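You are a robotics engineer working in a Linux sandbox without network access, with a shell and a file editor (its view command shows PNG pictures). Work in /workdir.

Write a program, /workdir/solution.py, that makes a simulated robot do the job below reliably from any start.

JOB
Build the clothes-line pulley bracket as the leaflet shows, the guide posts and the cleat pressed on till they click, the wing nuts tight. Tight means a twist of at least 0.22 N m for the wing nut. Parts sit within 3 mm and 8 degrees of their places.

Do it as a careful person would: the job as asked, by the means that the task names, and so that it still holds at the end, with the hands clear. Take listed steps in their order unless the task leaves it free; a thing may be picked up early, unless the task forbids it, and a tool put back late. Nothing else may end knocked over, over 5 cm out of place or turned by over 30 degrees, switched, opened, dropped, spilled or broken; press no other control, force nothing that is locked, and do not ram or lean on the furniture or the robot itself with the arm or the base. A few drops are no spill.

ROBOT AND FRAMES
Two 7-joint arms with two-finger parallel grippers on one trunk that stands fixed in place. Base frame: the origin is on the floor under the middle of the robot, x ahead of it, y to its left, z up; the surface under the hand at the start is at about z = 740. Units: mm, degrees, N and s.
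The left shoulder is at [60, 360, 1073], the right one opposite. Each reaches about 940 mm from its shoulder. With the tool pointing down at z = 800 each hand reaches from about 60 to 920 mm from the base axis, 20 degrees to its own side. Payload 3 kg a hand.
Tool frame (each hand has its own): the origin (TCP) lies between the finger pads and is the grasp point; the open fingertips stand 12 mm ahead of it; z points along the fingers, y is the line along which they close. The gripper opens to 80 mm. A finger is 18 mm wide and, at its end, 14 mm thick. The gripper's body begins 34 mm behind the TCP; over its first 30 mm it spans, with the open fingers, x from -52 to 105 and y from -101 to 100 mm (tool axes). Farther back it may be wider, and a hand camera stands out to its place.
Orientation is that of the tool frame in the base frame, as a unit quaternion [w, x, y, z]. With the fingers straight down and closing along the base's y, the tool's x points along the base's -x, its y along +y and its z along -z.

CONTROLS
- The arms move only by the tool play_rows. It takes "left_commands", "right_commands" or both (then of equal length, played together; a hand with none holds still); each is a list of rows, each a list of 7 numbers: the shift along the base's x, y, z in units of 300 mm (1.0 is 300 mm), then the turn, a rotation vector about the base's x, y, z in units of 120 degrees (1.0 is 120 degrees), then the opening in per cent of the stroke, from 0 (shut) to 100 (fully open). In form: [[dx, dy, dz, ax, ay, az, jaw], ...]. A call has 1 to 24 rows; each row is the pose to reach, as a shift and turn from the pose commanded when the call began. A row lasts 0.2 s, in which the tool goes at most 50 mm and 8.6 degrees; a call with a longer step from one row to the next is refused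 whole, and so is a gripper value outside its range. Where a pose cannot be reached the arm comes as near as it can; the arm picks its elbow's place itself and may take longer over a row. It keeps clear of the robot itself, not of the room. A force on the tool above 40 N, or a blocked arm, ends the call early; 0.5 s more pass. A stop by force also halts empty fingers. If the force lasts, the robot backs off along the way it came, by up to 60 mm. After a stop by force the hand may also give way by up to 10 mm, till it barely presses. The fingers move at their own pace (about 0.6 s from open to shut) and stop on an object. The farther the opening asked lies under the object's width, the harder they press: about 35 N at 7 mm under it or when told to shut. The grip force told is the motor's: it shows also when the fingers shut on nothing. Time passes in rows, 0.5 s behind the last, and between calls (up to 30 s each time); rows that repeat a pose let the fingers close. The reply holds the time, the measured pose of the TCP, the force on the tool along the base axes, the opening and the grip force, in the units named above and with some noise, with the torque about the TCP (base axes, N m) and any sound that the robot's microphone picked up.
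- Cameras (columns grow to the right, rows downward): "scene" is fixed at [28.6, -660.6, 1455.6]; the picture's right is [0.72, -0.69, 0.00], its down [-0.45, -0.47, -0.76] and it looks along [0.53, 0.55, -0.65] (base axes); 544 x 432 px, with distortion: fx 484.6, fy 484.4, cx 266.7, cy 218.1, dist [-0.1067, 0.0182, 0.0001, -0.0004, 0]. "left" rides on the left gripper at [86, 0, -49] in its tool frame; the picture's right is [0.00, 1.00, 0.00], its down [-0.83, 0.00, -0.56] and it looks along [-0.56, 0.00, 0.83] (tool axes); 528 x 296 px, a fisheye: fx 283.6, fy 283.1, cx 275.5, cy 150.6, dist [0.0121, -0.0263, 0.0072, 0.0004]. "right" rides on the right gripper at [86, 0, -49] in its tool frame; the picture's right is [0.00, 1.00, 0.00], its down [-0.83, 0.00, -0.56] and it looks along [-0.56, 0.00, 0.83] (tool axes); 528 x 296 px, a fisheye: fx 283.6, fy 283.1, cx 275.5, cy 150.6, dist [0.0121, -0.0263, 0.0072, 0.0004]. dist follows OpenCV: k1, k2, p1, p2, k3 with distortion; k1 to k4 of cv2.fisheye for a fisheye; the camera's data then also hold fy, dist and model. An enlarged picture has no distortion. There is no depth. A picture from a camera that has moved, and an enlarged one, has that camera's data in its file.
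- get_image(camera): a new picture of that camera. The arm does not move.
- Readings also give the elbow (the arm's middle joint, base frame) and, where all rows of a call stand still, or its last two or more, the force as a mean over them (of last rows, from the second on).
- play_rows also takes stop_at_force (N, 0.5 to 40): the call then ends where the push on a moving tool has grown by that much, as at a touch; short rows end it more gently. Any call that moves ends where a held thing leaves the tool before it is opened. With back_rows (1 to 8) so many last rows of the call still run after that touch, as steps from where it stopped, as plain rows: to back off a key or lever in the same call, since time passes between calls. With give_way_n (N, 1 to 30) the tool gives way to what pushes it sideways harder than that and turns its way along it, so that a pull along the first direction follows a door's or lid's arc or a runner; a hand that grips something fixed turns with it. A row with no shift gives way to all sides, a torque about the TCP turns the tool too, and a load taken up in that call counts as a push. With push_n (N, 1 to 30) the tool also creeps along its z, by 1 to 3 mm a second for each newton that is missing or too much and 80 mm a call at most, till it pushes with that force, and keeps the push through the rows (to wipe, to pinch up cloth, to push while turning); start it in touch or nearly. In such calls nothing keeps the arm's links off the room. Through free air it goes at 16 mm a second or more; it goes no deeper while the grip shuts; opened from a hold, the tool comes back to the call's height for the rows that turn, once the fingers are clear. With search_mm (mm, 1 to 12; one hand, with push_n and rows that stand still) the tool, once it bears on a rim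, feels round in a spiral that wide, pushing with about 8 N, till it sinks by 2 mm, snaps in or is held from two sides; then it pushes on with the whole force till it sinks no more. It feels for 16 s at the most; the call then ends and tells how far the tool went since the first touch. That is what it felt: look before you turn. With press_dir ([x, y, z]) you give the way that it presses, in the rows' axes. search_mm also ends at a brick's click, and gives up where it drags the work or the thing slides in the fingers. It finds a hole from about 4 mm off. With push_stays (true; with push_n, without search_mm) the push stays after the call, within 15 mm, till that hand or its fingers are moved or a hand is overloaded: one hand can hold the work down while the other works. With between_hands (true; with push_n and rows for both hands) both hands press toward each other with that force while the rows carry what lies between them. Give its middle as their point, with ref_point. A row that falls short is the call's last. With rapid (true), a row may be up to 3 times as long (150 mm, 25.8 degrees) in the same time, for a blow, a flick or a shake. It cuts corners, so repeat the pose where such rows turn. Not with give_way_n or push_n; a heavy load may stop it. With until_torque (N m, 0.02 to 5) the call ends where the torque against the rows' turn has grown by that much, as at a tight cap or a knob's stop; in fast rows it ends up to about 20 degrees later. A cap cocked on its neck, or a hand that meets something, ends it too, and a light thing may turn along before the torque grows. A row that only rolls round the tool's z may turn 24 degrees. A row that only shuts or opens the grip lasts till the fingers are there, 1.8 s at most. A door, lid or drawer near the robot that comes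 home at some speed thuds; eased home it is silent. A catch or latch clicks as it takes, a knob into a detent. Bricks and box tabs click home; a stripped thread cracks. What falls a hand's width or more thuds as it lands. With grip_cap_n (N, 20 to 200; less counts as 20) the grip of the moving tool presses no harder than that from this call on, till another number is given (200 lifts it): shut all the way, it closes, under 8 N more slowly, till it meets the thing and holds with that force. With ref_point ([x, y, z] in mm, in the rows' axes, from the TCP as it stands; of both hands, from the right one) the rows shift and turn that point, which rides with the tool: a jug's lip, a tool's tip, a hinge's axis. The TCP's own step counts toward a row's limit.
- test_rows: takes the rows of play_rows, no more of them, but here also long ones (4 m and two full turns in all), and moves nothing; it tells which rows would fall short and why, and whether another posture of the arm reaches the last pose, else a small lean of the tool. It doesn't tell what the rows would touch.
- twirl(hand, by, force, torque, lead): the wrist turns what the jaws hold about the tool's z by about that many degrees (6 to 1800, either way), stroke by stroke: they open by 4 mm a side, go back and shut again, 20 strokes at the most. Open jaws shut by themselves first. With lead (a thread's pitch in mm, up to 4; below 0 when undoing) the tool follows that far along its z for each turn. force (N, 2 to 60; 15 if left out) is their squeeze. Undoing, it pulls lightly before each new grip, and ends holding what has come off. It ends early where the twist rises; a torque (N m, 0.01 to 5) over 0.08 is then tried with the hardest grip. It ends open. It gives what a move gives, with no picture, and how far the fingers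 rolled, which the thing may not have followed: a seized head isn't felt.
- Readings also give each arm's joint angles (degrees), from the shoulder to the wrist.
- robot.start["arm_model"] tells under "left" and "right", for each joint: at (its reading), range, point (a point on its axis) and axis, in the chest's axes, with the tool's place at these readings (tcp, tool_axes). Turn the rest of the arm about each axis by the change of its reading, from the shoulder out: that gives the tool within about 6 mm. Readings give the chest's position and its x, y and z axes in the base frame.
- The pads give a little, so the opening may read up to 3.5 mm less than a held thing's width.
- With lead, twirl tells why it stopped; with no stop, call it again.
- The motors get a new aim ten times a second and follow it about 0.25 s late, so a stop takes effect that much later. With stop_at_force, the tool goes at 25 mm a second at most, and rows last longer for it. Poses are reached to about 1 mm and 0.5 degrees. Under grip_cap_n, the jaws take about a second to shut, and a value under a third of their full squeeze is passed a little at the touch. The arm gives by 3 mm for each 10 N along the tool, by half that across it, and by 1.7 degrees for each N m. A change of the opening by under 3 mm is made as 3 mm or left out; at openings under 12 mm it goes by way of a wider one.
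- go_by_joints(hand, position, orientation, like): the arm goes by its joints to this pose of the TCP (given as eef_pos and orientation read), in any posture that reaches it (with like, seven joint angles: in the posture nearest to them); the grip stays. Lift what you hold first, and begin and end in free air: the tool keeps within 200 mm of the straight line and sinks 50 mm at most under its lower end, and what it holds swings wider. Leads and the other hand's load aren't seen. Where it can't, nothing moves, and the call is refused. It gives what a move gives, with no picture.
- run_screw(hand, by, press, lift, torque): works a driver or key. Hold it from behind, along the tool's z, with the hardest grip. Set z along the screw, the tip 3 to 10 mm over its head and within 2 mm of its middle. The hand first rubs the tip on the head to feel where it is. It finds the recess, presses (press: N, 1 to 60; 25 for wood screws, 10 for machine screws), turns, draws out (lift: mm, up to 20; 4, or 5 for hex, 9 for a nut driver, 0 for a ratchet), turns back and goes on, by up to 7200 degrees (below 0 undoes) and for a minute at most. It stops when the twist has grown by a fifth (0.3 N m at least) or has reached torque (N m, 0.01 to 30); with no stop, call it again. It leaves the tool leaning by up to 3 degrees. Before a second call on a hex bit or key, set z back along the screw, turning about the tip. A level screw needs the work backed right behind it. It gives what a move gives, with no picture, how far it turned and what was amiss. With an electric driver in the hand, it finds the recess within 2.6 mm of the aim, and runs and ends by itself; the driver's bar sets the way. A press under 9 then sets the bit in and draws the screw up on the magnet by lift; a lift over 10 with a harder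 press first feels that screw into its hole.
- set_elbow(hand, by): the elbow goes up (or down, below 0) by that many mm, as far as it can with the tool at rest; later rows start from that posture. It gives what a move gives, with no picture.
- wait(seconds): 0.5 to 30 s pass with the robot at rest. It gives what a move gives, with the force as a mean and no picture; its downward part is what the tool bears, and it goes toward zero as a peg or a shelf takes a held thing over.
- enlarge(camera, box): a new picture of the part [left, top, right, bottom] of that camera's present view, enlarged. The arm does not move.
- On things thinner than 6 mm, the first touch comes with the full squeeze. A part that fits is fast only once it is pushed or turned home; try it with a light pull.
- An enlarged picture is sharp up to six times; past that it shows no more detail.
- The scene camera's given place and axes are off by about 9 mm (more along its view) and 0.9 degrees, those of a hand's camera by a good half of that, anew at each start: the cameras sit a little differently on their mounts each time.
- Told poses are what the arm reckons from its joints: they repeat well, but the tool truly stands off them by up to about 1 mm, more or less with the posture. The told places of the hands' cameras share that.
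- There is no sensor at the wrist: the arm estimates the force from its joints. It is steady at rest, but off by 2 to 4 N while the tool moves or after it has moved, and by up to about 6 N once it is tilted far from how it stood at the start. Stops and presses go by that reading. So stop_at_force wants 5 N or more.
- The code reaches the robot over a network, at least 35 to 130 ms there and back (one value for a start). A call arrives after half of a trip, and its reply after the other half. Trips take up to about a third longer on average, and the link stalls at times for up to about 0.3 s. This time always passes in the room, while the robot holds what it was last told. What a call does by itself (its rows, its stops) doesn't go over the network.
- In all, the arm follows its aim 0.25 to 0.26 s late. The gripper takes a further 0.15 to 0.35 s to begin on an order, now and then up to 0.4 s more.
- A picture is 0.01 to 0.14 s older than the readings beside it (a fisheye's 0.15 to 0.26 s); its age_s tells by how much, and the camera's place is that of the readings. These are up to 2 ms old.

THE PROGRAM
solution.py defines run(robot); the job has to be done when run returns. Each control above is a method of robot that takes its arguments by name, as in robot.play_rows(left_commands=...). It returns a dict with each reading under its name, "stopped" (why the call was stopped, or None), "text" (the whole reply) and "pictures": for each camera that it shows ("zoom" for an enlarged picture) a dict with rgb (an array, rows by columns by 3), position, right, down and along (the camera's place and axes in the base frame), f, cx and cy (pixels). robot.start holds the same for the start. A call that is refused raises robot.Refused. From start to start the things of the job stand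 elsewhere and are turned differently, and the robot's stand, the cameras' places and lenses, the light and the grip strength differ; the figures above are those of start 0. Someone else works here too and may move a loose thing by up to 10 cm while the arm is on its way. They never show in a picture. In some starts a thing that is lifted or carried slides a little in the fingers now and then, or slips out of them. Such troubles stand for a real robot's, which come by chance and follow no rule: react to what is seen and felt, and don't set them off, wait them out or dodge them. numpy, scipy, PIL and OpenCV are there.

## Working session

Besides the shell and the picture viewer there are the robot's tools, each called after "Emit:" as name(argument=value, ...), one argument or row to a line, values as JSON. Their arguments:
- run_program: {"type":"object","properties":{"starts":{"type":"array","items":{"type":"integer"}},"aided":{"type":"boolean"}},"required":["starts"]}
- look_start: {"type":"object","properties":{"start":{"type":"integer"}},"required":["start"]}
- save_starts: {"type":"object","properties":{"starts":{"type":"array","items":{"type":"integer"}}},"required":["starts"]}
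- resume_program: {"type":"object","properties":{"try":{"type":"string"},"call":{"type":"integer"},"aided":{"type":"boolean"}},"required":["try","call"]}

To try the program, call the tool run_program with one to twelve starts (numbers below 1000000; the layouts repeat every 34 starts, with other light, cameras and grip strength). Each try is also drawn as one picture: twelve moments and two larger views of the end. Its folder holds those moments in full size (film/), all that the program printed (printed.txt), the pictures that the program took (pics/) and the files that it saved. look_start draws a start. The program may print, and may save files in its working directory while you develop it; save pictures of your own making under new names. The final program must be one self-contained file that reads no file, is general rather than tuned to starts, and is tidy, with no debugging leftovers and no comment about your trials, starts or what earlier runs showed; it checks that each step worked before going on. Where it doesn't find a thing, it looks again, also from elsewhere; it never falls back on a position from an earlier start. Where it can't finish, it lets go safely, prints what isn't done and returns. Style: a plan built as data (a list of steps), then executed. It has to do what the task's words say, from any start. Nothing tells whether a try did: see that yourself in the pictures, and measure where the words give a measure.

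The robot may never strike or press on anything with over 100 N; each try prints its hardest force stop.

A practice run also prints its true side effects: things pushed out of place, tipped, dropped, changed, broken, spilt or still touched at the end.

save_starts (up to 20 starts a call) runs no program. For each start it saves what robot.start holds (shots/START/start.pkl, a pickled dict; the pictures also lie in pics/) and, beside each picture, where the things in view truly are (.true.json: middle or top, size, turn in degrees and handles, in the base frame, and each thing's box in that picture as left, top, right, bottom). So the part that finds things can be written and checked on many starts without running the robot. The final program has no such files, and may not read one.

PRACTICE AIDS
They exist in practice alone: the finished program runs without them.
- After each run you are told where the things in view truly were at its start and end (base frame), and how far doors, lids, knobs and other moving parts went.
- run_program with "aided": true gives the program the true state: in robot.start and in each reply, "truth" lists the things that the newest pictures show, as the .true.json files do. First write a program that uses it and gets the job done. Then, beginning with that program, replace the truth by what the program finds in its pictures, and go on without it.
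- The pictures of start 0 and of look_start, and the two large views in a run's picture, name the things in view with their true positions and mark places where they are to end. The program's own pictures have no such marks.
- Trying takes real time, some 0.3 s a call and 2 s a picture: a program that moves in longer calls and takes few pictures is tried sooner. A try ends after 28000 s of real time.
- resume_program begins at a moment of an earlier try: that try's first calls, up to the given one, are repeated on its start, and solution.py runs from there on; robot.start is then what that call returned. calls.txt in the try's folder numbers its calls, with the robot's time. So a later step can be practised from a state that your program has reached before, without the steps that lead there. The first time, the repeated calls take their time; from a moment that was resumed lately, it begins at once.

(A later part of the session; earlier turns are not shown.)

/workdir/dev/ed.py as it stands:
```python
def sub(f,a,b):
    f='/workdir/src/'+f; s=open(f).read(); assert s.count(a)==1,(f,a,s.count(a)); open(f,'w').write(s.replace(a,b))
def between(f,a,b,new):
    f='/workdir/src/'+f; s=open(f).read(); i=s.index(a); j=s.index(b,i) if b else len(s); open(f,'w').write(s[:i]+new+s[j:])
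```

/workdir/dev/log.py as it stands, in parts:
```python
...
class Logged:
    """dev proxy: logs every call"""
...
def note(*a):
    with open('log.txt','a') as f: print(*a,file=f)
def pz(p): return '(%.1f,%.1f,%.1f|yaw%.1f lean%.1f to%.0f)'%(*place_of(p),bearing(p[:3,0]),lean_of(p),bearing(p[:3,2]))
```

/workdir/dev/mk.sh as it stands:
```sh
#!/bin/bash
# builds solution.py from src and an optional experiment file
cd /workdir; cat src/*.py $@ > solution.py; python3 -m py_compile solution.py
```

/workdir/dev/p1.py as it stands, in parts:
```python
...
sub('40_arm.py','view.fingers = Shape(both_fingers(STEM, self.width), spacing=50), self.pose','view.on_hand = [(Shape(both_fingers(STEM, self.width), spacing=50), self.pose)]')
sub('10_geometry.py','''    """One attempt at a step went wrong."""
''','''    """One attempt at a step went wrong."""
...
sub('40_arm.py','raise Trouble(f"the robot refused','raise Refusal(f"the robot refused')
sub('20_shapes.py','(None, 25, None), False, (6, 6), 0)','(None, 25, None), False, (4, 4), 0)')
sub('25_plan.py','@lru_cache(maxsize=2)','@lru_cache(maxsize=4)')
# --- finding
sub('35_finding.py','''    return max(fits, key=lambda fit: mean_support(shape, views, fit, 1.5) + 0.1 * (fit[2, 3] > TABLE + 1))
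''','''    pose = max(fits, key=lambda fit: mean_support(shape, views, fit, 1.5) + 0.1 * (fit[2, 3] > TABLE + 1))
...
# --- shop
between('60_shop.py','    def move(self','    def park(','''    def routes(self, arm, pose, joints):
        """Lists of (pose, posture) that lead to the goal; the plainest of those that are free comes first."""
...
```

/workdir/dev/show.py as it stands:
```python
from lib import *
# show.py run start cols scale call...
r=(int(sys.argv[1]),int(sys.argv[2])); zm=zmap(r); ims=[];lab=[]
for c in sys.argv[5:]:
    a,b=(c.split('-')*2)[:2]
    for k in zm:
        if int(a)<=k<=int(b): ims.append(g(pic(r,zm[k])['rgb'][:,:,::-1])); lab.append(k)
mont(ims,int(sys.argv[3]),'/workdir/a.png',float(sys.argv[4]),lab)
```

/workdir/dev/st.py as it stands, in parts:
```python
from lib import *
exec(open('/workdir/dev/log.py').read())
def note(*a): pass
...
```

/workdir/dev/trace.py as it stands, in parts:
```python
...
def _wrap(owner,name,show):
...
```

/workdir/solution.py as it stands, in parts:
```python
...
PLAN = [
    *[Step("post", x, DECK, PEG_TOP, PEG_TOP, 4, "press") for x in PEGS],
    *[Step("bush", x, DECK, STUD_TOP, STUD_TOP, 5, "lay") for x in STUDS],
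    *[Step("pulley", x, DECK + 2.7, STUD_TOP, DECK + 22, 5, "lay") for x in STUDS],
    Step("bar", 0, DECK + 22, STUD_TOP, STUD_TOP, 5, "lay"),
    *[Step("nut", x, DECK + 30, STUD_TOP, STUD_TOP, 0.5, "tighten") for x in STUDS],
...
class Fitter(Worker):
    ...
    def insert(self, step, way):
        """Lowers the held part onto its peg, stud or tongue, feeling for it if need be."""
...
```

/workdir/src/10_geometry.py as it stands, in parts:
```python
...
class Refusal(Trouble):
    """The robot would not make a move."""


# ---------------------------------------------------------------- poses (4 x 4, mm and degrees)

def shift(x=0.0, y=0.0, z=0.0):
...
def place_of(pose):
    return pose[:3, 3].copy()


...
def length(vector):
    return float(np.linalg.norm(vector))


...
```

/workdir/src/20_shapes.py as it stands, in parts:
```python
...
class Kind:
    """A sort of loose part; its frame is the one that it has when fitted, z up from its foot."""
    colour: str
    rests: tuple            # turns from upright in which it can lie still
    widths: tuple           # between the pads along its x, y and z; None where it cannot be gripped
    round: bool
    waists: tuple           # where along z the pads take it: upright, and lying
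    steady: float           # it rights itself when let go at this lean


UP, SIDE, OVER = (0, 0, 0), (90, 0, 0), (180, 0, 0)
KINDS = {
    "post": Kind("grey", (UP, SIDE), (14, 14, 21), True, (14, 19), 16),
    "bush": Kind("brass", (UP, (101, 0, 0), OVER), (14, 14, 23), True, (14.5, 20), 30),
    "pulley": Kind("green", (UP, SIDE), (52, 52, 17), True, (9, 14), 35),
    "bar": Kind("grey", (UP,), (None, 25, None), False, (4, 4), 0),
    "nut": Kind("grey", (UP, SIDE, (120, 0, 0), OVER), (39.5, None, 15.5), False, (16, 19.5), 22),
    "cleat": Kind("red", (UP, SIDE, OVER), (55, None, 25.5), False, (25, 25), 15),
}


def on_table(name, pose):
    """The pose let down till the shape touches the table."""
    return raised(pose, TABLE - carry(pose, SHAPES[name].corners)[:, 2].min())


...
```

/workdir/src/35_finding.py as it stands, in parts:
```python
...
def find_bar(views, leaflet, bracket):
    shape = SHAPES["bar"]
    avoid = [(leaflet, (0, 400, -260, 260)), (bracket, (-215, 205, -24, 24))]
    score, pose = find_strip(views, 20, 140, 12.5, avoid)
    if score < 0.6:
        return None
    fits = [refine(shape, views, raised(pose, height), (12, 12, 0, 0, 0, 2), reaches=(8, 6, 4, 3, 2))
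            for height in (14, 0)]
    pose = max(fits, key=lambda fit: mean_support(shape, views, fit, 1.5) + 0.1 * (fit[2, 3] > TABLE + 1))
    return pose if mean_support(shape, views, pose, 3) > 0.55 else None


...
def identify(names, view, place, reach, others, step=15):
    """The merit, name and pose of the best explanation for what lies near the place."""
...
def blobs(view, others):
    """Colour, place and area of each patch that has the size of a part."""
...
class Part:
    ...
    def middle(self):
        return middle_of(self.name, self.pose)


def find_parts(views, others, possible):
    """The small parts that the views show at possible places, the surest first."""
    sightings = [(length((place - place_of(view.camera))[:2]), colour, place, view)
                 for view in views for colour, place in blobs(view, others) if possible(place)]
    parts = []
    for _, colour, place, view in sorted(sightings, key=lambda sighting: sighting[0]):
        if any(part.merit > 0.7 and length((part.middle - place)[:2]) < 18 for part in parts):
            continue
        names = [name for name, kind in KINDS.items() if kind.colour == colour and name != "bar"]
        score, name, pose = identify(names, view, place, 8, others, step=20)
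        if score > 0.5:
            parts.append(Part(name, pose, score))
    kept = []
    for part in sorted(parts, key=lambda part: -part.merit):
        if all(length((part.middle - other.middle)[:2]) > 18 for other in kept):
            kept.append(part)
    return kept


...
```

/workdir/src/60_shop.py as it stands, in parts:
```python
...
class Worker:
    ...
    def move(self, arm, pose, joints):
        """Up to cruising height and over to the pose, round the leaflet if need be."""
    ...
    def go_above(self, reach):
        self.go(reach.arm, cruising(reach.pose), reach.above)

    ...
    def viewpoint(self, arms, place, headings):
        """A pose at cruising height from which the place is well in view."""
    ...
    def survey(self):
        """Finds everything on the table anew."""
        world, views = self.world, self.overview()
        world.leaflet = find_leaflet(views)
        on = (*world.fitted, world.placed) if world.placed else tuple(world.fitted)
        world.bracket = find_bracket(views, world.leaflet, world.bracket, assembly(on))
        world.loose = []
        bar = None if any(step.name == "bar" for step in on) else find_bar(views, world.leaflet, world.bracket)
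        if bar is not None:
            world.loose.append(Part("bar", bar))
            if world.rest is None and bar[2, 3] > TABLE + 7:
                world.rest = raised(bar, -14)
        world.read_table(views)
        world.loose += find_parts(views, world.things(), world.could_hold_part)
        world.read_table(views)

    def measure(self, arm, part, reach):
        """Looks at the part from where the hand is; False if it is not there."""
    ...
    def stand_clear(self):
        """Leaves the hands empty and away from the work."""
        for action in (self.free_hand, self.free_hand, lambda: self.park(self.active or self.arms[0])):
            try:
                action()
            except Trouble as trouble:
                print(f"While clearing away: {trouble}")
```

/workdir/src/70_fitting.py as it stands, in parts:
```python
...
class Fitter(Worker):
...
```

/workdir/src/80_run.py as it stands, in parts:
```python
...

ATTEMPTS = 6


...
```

```bash
cd /workdir; grep -E '^measure post True 0.6' runs/02[36]_start*/log.txt | cut -c1-120; cat > dev/exp8.py <<'E'

_wrap(None,'identify',lambda a,r:f'{a[0]} {r[0]:.2f} {r[1]} {pz(r[2])}' if a[3]==14 else None)
def run(robot):
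    robot=Logged(robot); W=Fitter(robot); W.survey()
    for p in list(W.world.loose):
        if p.middle[1]<-490 or p.middle[0]>950:
            try:
                note('TRY',p.name,p.merit,p.middle.round())
                W.go_above(W.viewpoint(W.arms,p.middle,(180,150,-150,110,-110))); W.measure(W.active,p,14)
            except Trouble as e: note('NO',e)
E
bash dev/mk.sh dev/log.py dev/trace.py dev/exp8.py; for f in runs/02[36]_start*/log.txt; do echo -n "$(echo $f | cut -d/ -f2): "; grep -m1 '^survey' $f | tr ' ' '\n' | grep -E '^(post|nut|bush|pulley|cleat)' | awk -F'[:@,/]' '($4<-490||$3>950){printf $1":"$2"@"$3","$4" "}'; echo; done | cut -c1-200
```

```text
runs/023_start62/log.txt:measure post True 0.64 (927.7,-200.6,747.0|yaw-67.5 lean90.0 to-158)
runs/023_start62/log.txt:measure post True 0.62 (906.7,-210.5,747.0|yaw-63.2 lean90.0 to27)
023_start35: post:0.61@587,-662 cleat:0.58@1021,244 
023_start38: cleat:0.60@1069,245 cleat:0.60@1069,201 post:0.58@777,-603 post:0.50@639,-659 
023_start40: post:0.66@670,-663 post:0.64@511,-656 post:0.63@727,-498 post:0.61@846,-592 post:0.57@890,-553 nut:0.55@576,-661 post:0.53@1008,348 
023_start43: post:0.61@728,-551 
023_start45: post:0.61@828,-601 
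023_start48: post:0.62@776,-499 post:0.61@577,-662 post:0.58@892,-607 
023_start51: cleat:0.67@1020,185 
023_start55: 
023_start58: post:0.65@669,-661 post:0.64@514,-642 post:0.64@726,-496 post:0.62@847,-590 post:0.58@889,-550 
023_start62: post:0.72@784,-653 post:0.63@570,-592 post:0.58@711,-611 
023_start63: cleat:0.53@1037,242 
023_start66: cleat:0.66@1023,188 
026_start100: cleat:0.63@1034,180 
026_start69: cleat:0.53@1018,252 
026_start73: cleat:0.54@1018,250 
026_start74: post:0.79@510,-660 post:0.68@847,-592 post:0.61@807,-504 post:0.59@726,-497 post:0.59@889,-553 post:0.58@660,-664 
026_start75: post:0.63@801,-602 
026_start76: post:0.65@671,-663 post:0.63@515,-644 post:0.62@728,-499 post:0.61@836,-590 post:0.57@896,-556 
026_start77: post:0.60@728,-548 
026_start78: post:0.60@726,-552 
026_start81: 
026_start84: 
026_start86: post:0.61@730,-504 
026_start87: post:0.62@802,-656 
```

Emit:
run_program(
  starts=[74,62,40],
)

```text
start 74: the program ran to its end; ended at 63 s after 60 calls; force stops 0; side effects: none; picture: runs/028_start74/film.png
truly, at the start (base frame, mm): pulley bracket arm middle [448.0, 35.0, 771.0], turned -64.0 degrees; keeper bar middle [626.0, 44.0, 758.0], turned -89.0 degrees; flanged bush middle [657.0, -262.0, 751.0], turned 82.0 degrees; line pulley middle [726.0, 401.0, 748.0], turned -18.0 degrees; flanged bush middle [698.0, 56.0, 751.0], turned -127.0 degrees; line pulley middle [529.0, 300.0, 748.0], turned -139.0 degrees; flanged bush middle [695.0, -65.0, 751.0], turned 67.0 degrees; line pulley middle [634.0, 459.0, 748.0], turned 25.0 degrees; flanged bush middle [891.0, -147.0, 751.0], turned -85.0 degrees; line pulley middle [463.0, 469.0, 748.0], turned -155.0 degrees; wing nut middle [722.0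, 148.0, 748.0], turned -94.0 degrees; wing nut middle [768.0, -279.0, 748.0], turned -3.0 degrees; wing nut middle [874.0, -249.0, 748.0], turned 5.0 degrees; wing nut middle [598.0, -261.0, 748.0], turned 39.0 degrees; guide post middle [607.0, 239.0, 747.0], turned 4.0 degrees; guide post middle [526.0, 430.0, 747.0], turned -159.0 degrees
truly, at the end (base frame, mm): pulley bracket arm middle [448.0, 35.0, 771.0], turned -64.0 degrees; keeper bar middle [626.0, 44.0, 758.0], turned -89.0 degrees; flanged bush middle [657.0, -262.0, 751.0], turned 82.0 degrees; line pulley middle [726.0, 401.0, 748.0], turned -18.0 degrees; flanged bush middle [698.0, 56.0, 751.0], turned -127.0 degrees; line pulley middle [529.0, 300.0, 748.0], turned -139.0 degrees; flanged bush middle [695.0, -65.0, 751.0], turned 67.0 degrees; line pulley middle [634.0, 459.0, 748.0], turned 25.0 degrees; flanged bush middle [891.0, -147.0, 751.0], turned -85.0 degrees; line pulley middle [463.0, 469.0, 748.0], turned -155.0 degrees; wing nut middle [722.0, 148.0, 748.0], turned -94.0 degrees; wing nut middle [768.0, -279.0, 748.0], turned -3.0 degrees; wing nut middle [874.0, -249.0, 748.0], turned 5.0 degrees; wing nut middle [598.0, -261.0, 748.0], turned 39.0 degrees; guide post middle [607.0, 239.0, 747.0], turned 4.0 degrees; guide post middle [526.0, 430.0, 747.0], turned -159.0 degrees

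start 62: the program ran to its end; ended at 57 s after 50 calls; force stops 0; side effects: none; picture: runs/028_start62/film.png
truly, at the start (base frame, mm): pulley bracket arm middle [590.0, 182.0, 771.0], turned -88.0 degrees; keeper bar middle [700.0, 150.0, 758.0], turned -90.0 degrees; flanged bush middle [790.0, 80.0, 751.0], turned 117.0 degrees; line pulley middle [908.0, 517.0, 748.0], turned 157.0 degrees; flanged bush middle [485.0, 14.0, 751.0], turned 4.0 degrees; line pulley middle [794.0, 534.0, 748.0], turned 33.0 degrees; flanged bush middle [793.0, -21.0, 751.0], turned -38.0 degrees; line pulley middle [461.0, 437.0, 748.0], turned 85.0 degrees; flanged bush middle [648.0, -97.0, 751.0], turned 59.0 degrees; line pulley middle [714.0, 589.0, 748.0], turned 84.0 degrees; wing nut middle [916.0, -199.0, 748.0], turned -118.0 degrees; wing nut middle [843.0, -77.0, 748.0], turned 131.0 degrees; wing nut middle [593.0, -70.0, 748.0], turned 9.0 degrees; wing nut middle [724.0, -138.0, 748.0], turned -4.0 degrees; guide post middle [768.0, 282.0, 747.0], turned 72.0 degrees; guide post middle [608.0, 578.0, 747.0], turned -159.0 degrees
truly, at the end (base frame, mm): pulley bracket arm middle [590.0, 182.0, 771.0], turned -88.0 degrees; keeper bar middle [700.0, 150.0, 758.0], turned -90.0 degrees; flanged bush middle [790.0, 80.0, 751.0], turned 117.0 degrees; line pulley middle [908.0, 517.0, 748.0], turned 157.0 degrees; flanged bush middle [485.0, 14.0, 751.0], turned 4.0 degrees; line pulley middle [794.0, 534.0, 748.0], turned 33.0 degrees; flanged bush middle [793.0, -21.0, 751.0], turned -38.0 degrees; line pulley middle [461.0, 437.0, 748.0], turned 85.0 degrees; flanged bush middle [648.0, -97.0, 751.0], turned 59.0 degrees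; line pulley middle [714.0, 589.0, 748.0], turned 84.0 degrees; wing nut middle [916.0, -199.0, 748.0], turned -118.0 degrees; wing nut middle [843.0, -77.0, 748.0], turned 131.0 degrees; wing nut middle [593.0, -70.0, 748.0], turned 9.0 degrees; wing nut middle [724.0, -138.0, 748.0], turned -4.0 degrees; guide post middle [768.0, 282.0, 747.0], turned 72.0 degrees; guide post middle [608.0, 578.0, 747.0], turned -159.0 degrees

start 40: the program ran to its end; ended at 71 s after 63 calls; force stops 0; side effects: none; picture: runs/028_start40/film.png
truly, at the start (base frame, mm): pulley bracket arm middle [448.0, 35.0, 771.0], turned -64.0 degrees; keeper bar middle [626.0, 44.0, 758.0], turned -89.0 degrees; flanged bush middle [657.0, -262.0, 751.0], turned 82.0 degrees; line pulley middle [726.0, 401.0, 748.0], turned -18.0 degrees; flanged bush middle [698.0, 56.0, 751.0], turned -127.0 degrees; line pulley middle [529.0, 300.0, 748.0], turned -139.0 degrees; flanged bush middle [695.0, -65.0, 751.0], turned 67.0 degrees; line pulley middle [634.0, 459.0, 748.0], turned 25.0 degrees; flanged bush middle [891.0, -147.0, 751.0], turned -85.0 degrees; line pulley middle [463.0, 469.0, 748.0], turned -155.0 degrees; wing nut middle [722.0, 148.0, 748.0], turned -94.0 degrees; wing nut middle [768.0, -279.0, 748.0], turned -3.0 degrees; wing nut middle [874.0, -249.0, 748.0], turned 5.0 degrees; wing nut middle [598.0, -261.0, 748.0], turned 39.0 degrees; guide post middle [607.0, 239.0, 747.0], turned 4.0 degrees; guide post middle [526.0, 430.0, 747.0], turned -159.0 degrees
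truly, at the end (base frame, mm): pulley bracket arm middle [448.0, 35.0, 771.0], turned -64.0 degrees; keeper bar middle [626.0, 44.0, 758.0], turned -89.0 degrees; flanged bush middle [657.0, -262.0, 751.0], turned 82.0 degrees; line pulley middle [726.0, 401.0, 748.0], turned -18.0 degrees; flanged bush middle [698.0, 56.0, 751.0], turned -127.0 degrees; line pulley middle [529.0, 300.0, 748.0], turned -139.0 degrees; flanged bush middle [695.0, -65.0, 751.0], turned 67.0 degrees; line pulley middle [634.0, 459.0, 748.0], turned 25.0 degrees; line pulley middle [463.0, 469.0, 748.0], turned -155.0 degrees; wing nut middle [722.0, 148.0, 748.0], turned -94.0 degrees; wing nut middle [768.0, -279.0, 748.0], turned -3.0 degrees; wing nut middle [874.0, -249.0, 748.0], turned 5.0 degrees; wing nut middle [598.0, -261.0, 748.0], turned 39.0 degrees; guide post middle [607.0, 239.0, 747.0], turned 4.0 degrees; guide post middle [526.0, 430.0, 747.0], turned -159.0 degrees; guide post middle [637.0, 293.0, 747.0], turned 36.0 degrees
```

```bash
cd /workdir/runs; grep -hE '^(TRY|identify|NO)' 028_*/log.txt | cut -c1-70 | paste - - | cut -c1-140; cd ../dev; python3 show.py 28 74 6 0.3 31-70
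```

```text
TRY post 0.6964804535480269 [ 525. -662.  750.]	identify ['post'] 0.41 post (511.2,-638.1,747.0|yaw0.4 lean90.0 to-90)
TRY post 0.6747931301592873 [ 670. -665.  747.]	identify ['post'] 0.61 post (672.1,-650.7,747.0|yaw-0.2 lean90.0 to-90
TRY post 0.663069345946359 [ 727. -499.  747.]	identify ['post'] 0.57 post (728.9,-498.4,747.0|yaw-177.0 lean90.0 to9
TRY post 0.6312392026343872 [ 849. -595.  747.]	identify ['post'] 0.55 post (842.5,-583.6,747.0|yaw-99.4 lean90.0 to17
TRY post 0.5730708044061347 [ 896. -557.  747.]	identify ['post'] 0.37 post (910.5,-559.6,747.0|yaw-180.0 lean90.0 to9
TRY nut 0.5506945286689295 [ 576. -667.  748.]	identify ['nut'] 0.36 nut (566.3,-665.3,740.0|yaw90.1 lean0.0 to0)
TRY post 0.5459820457757556 [1011.  345.  750.]	identify ['post'] 0.31 post (1008.8,324.0,747.0|yaw-179.8 lean90.0 to9
TRY post 0.6183907109584152 [ 571. -591.  747.]	identify ['post'] 0.56 post (597.6,-586.2,747.0|yaw-88.8 lean90.0 to-1
TRY post 0.6082930374860287 [ 720. -611.  747.]	identify ['post'] 0.65 post (705.3,-601.5,747.0|yaw-0.1 lean90.0 to-90
TRY post 0.5492386124207472 [ 782. -640.  750.]	identify ['post'] 0.57 post (785.0,-635.8,747.0|yaw-16.3 lean90.0 to-1
TRY post 0.6830035211041294 [ 847. -592.  747.]	identify ['post'] 0.59 post (842.5,-583.3,747.0|yaw-98.4 lean90.0 to17
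TRY post 0.6611031772492448 [ 655. -664.  750.]	identify ['post'] 0.66 post (656.5,-671.9,747.0|yaw180.0 lean90.0 to90
TRY post 0.6370506979227133 [ 802. -502.  747.]	identify ['post'] 0.56 post (798.5,-494.1,747.0|yaw0.0 lean90.0 to-90)
TRY post 0.5979645491775858 [ 893. -556.  747.]	identify ['post'] 0.36 post (879.3,-555.5,747.0|yaw-17.2 lean90.0 to-1
TRY post 0.588505840708163 [ 523. -660.  750.]	identify ['post'] 0.41 post (511.2,-683.1,747.0|yaw180.0 lean90.0 to90
TRY post 0.55175154352925 [ 726. -497.  747.]	identify ['post'] 0.65 post (727.3,-473.6,747.0|yaw3.0 lean90.0 to-87)
```

View /workdir/a.png

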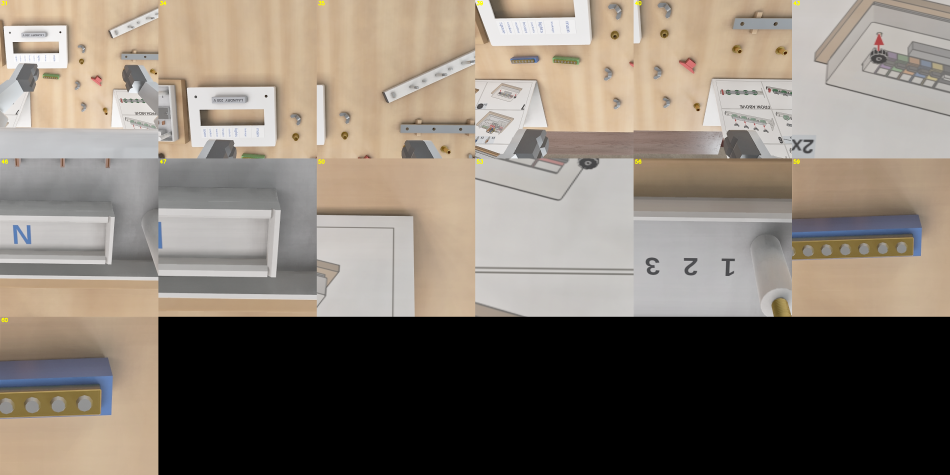

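```bash
cd /workdir/dev; cat > /tmp/e.py <<'E'
import sys; sys.path.insert(0,'/workdir/dev')
from ed import *
between('20_shapes.py','    steady: float','def on_table','''    steady: float           # it rights itself when let go at this lean
    likeness: float         # the least merit with which a close look counts as showing it


UP, SIDE, OVER = (0, 0, 0), (90, 0, 0), (180, 0, 0)
KINDS = {
    "post": Kind("grey", (UP, SIDE), (14, 14, 21), True, (14, 19), 16, 0.73),
    "bush": Kind("brass", (UP, (101, 0, 0), OVER), (14, 14, 23), True, (14.5, 20), 30, 0.7),
    "pulley": Kind("green", (UP, SIDE), (52, 52, 17), True, (9, 14), 35, 0.7),
    "bar": Kind("grey", (UP,), (None, 25, None), False, (4, 4), 0, 0.6),
    "nut": Kind("grey", (UP, SIDE, (120, 0, 0), OVER), (39.5, None, 15.5), False, (16, 19.5), 22, 0.62),
    "cleat": Kind("red", (UP, SIDE, OVER), (55, None, 25.5), False, (25, 25), 15, 0.7),
}


''')
sub('60_shop.py','        if score < 0.6:\n','        if score < KINDS[part.name].likeness:\n')
between('35_finding.py','def find_parts','    kept = []','''def find_parts(wanted, views, others, possible):
    """The wanted small parts that the views show at possible places, the surest first."""
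    sightings = [(length((place - place_of(view.camera))[:2]), colour, place, view)
                 for view in views for colour, place in blobs(view, others) if possible(place)]
    parts = []
    for _, colour, place, view in sorted(sightings, key=lambda sighting: sighting[0]):
        names = [name for name in wanted if KINDS[name].colour == colour and name != "bar"]
        if names and not any(part.merit > 0.7 and length((part.middle - place)[:2]) < 18 for part in parts):
            score, name, pose = identify(names, view, place, 8, others, step=20)
            if score > 0.5:
                parts.append(Part(name, pose, score))
''')
sub('60_shop.py','''        world.loose += find_parts(views,''','''        wanted = sorted({step.name for step in PLAN if step not in world.fitted})
        world.loose += find_parts(wanted, views,''')
sub('80_run.py','''ATTEMPTS = 6
''','''ATTEMPTS = 8
''')
sub('80_run.py','except Trouble as trouble','except MISHAPS as trouble')
sub('60_shop.py','except Trouble as trouble','except MISHAPS as trouble')
sub('10_geometry.py','''    """The robot would not make a move."""
''','''    """The robot would not make a move."""


MISHAPS = (Trouble, ValueError, cv2.error)      # the last two come from fitting to a picture that shows nothing
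''')
E
python3 /tmp/e.py; cd ..; bash dev/mk.sh; awk 'length>120{print FILENAME": "FNR}' solution.py; python3 - <<'E'
import ast,re,collections
s=open('/workdir/solution.py').read(); t=ast.parse(s)
names=[n.name for n in ast.walk(t) if isinstance(n,(ast.FunctionDef,ast.ClassDef))]+[x.id for n in t.body if isinstance(n,ast.Assign) for tt in n.targets for x in ast.walk(tt) if isinstance(x,ast.Name)]
print([n for n in names if len(re.findall(r'\b'+n+r'\b',s))<2])
E
bash dev/mk.sh dev/log.py dev/trace.py
```

```text
['EX', 'EY']
```

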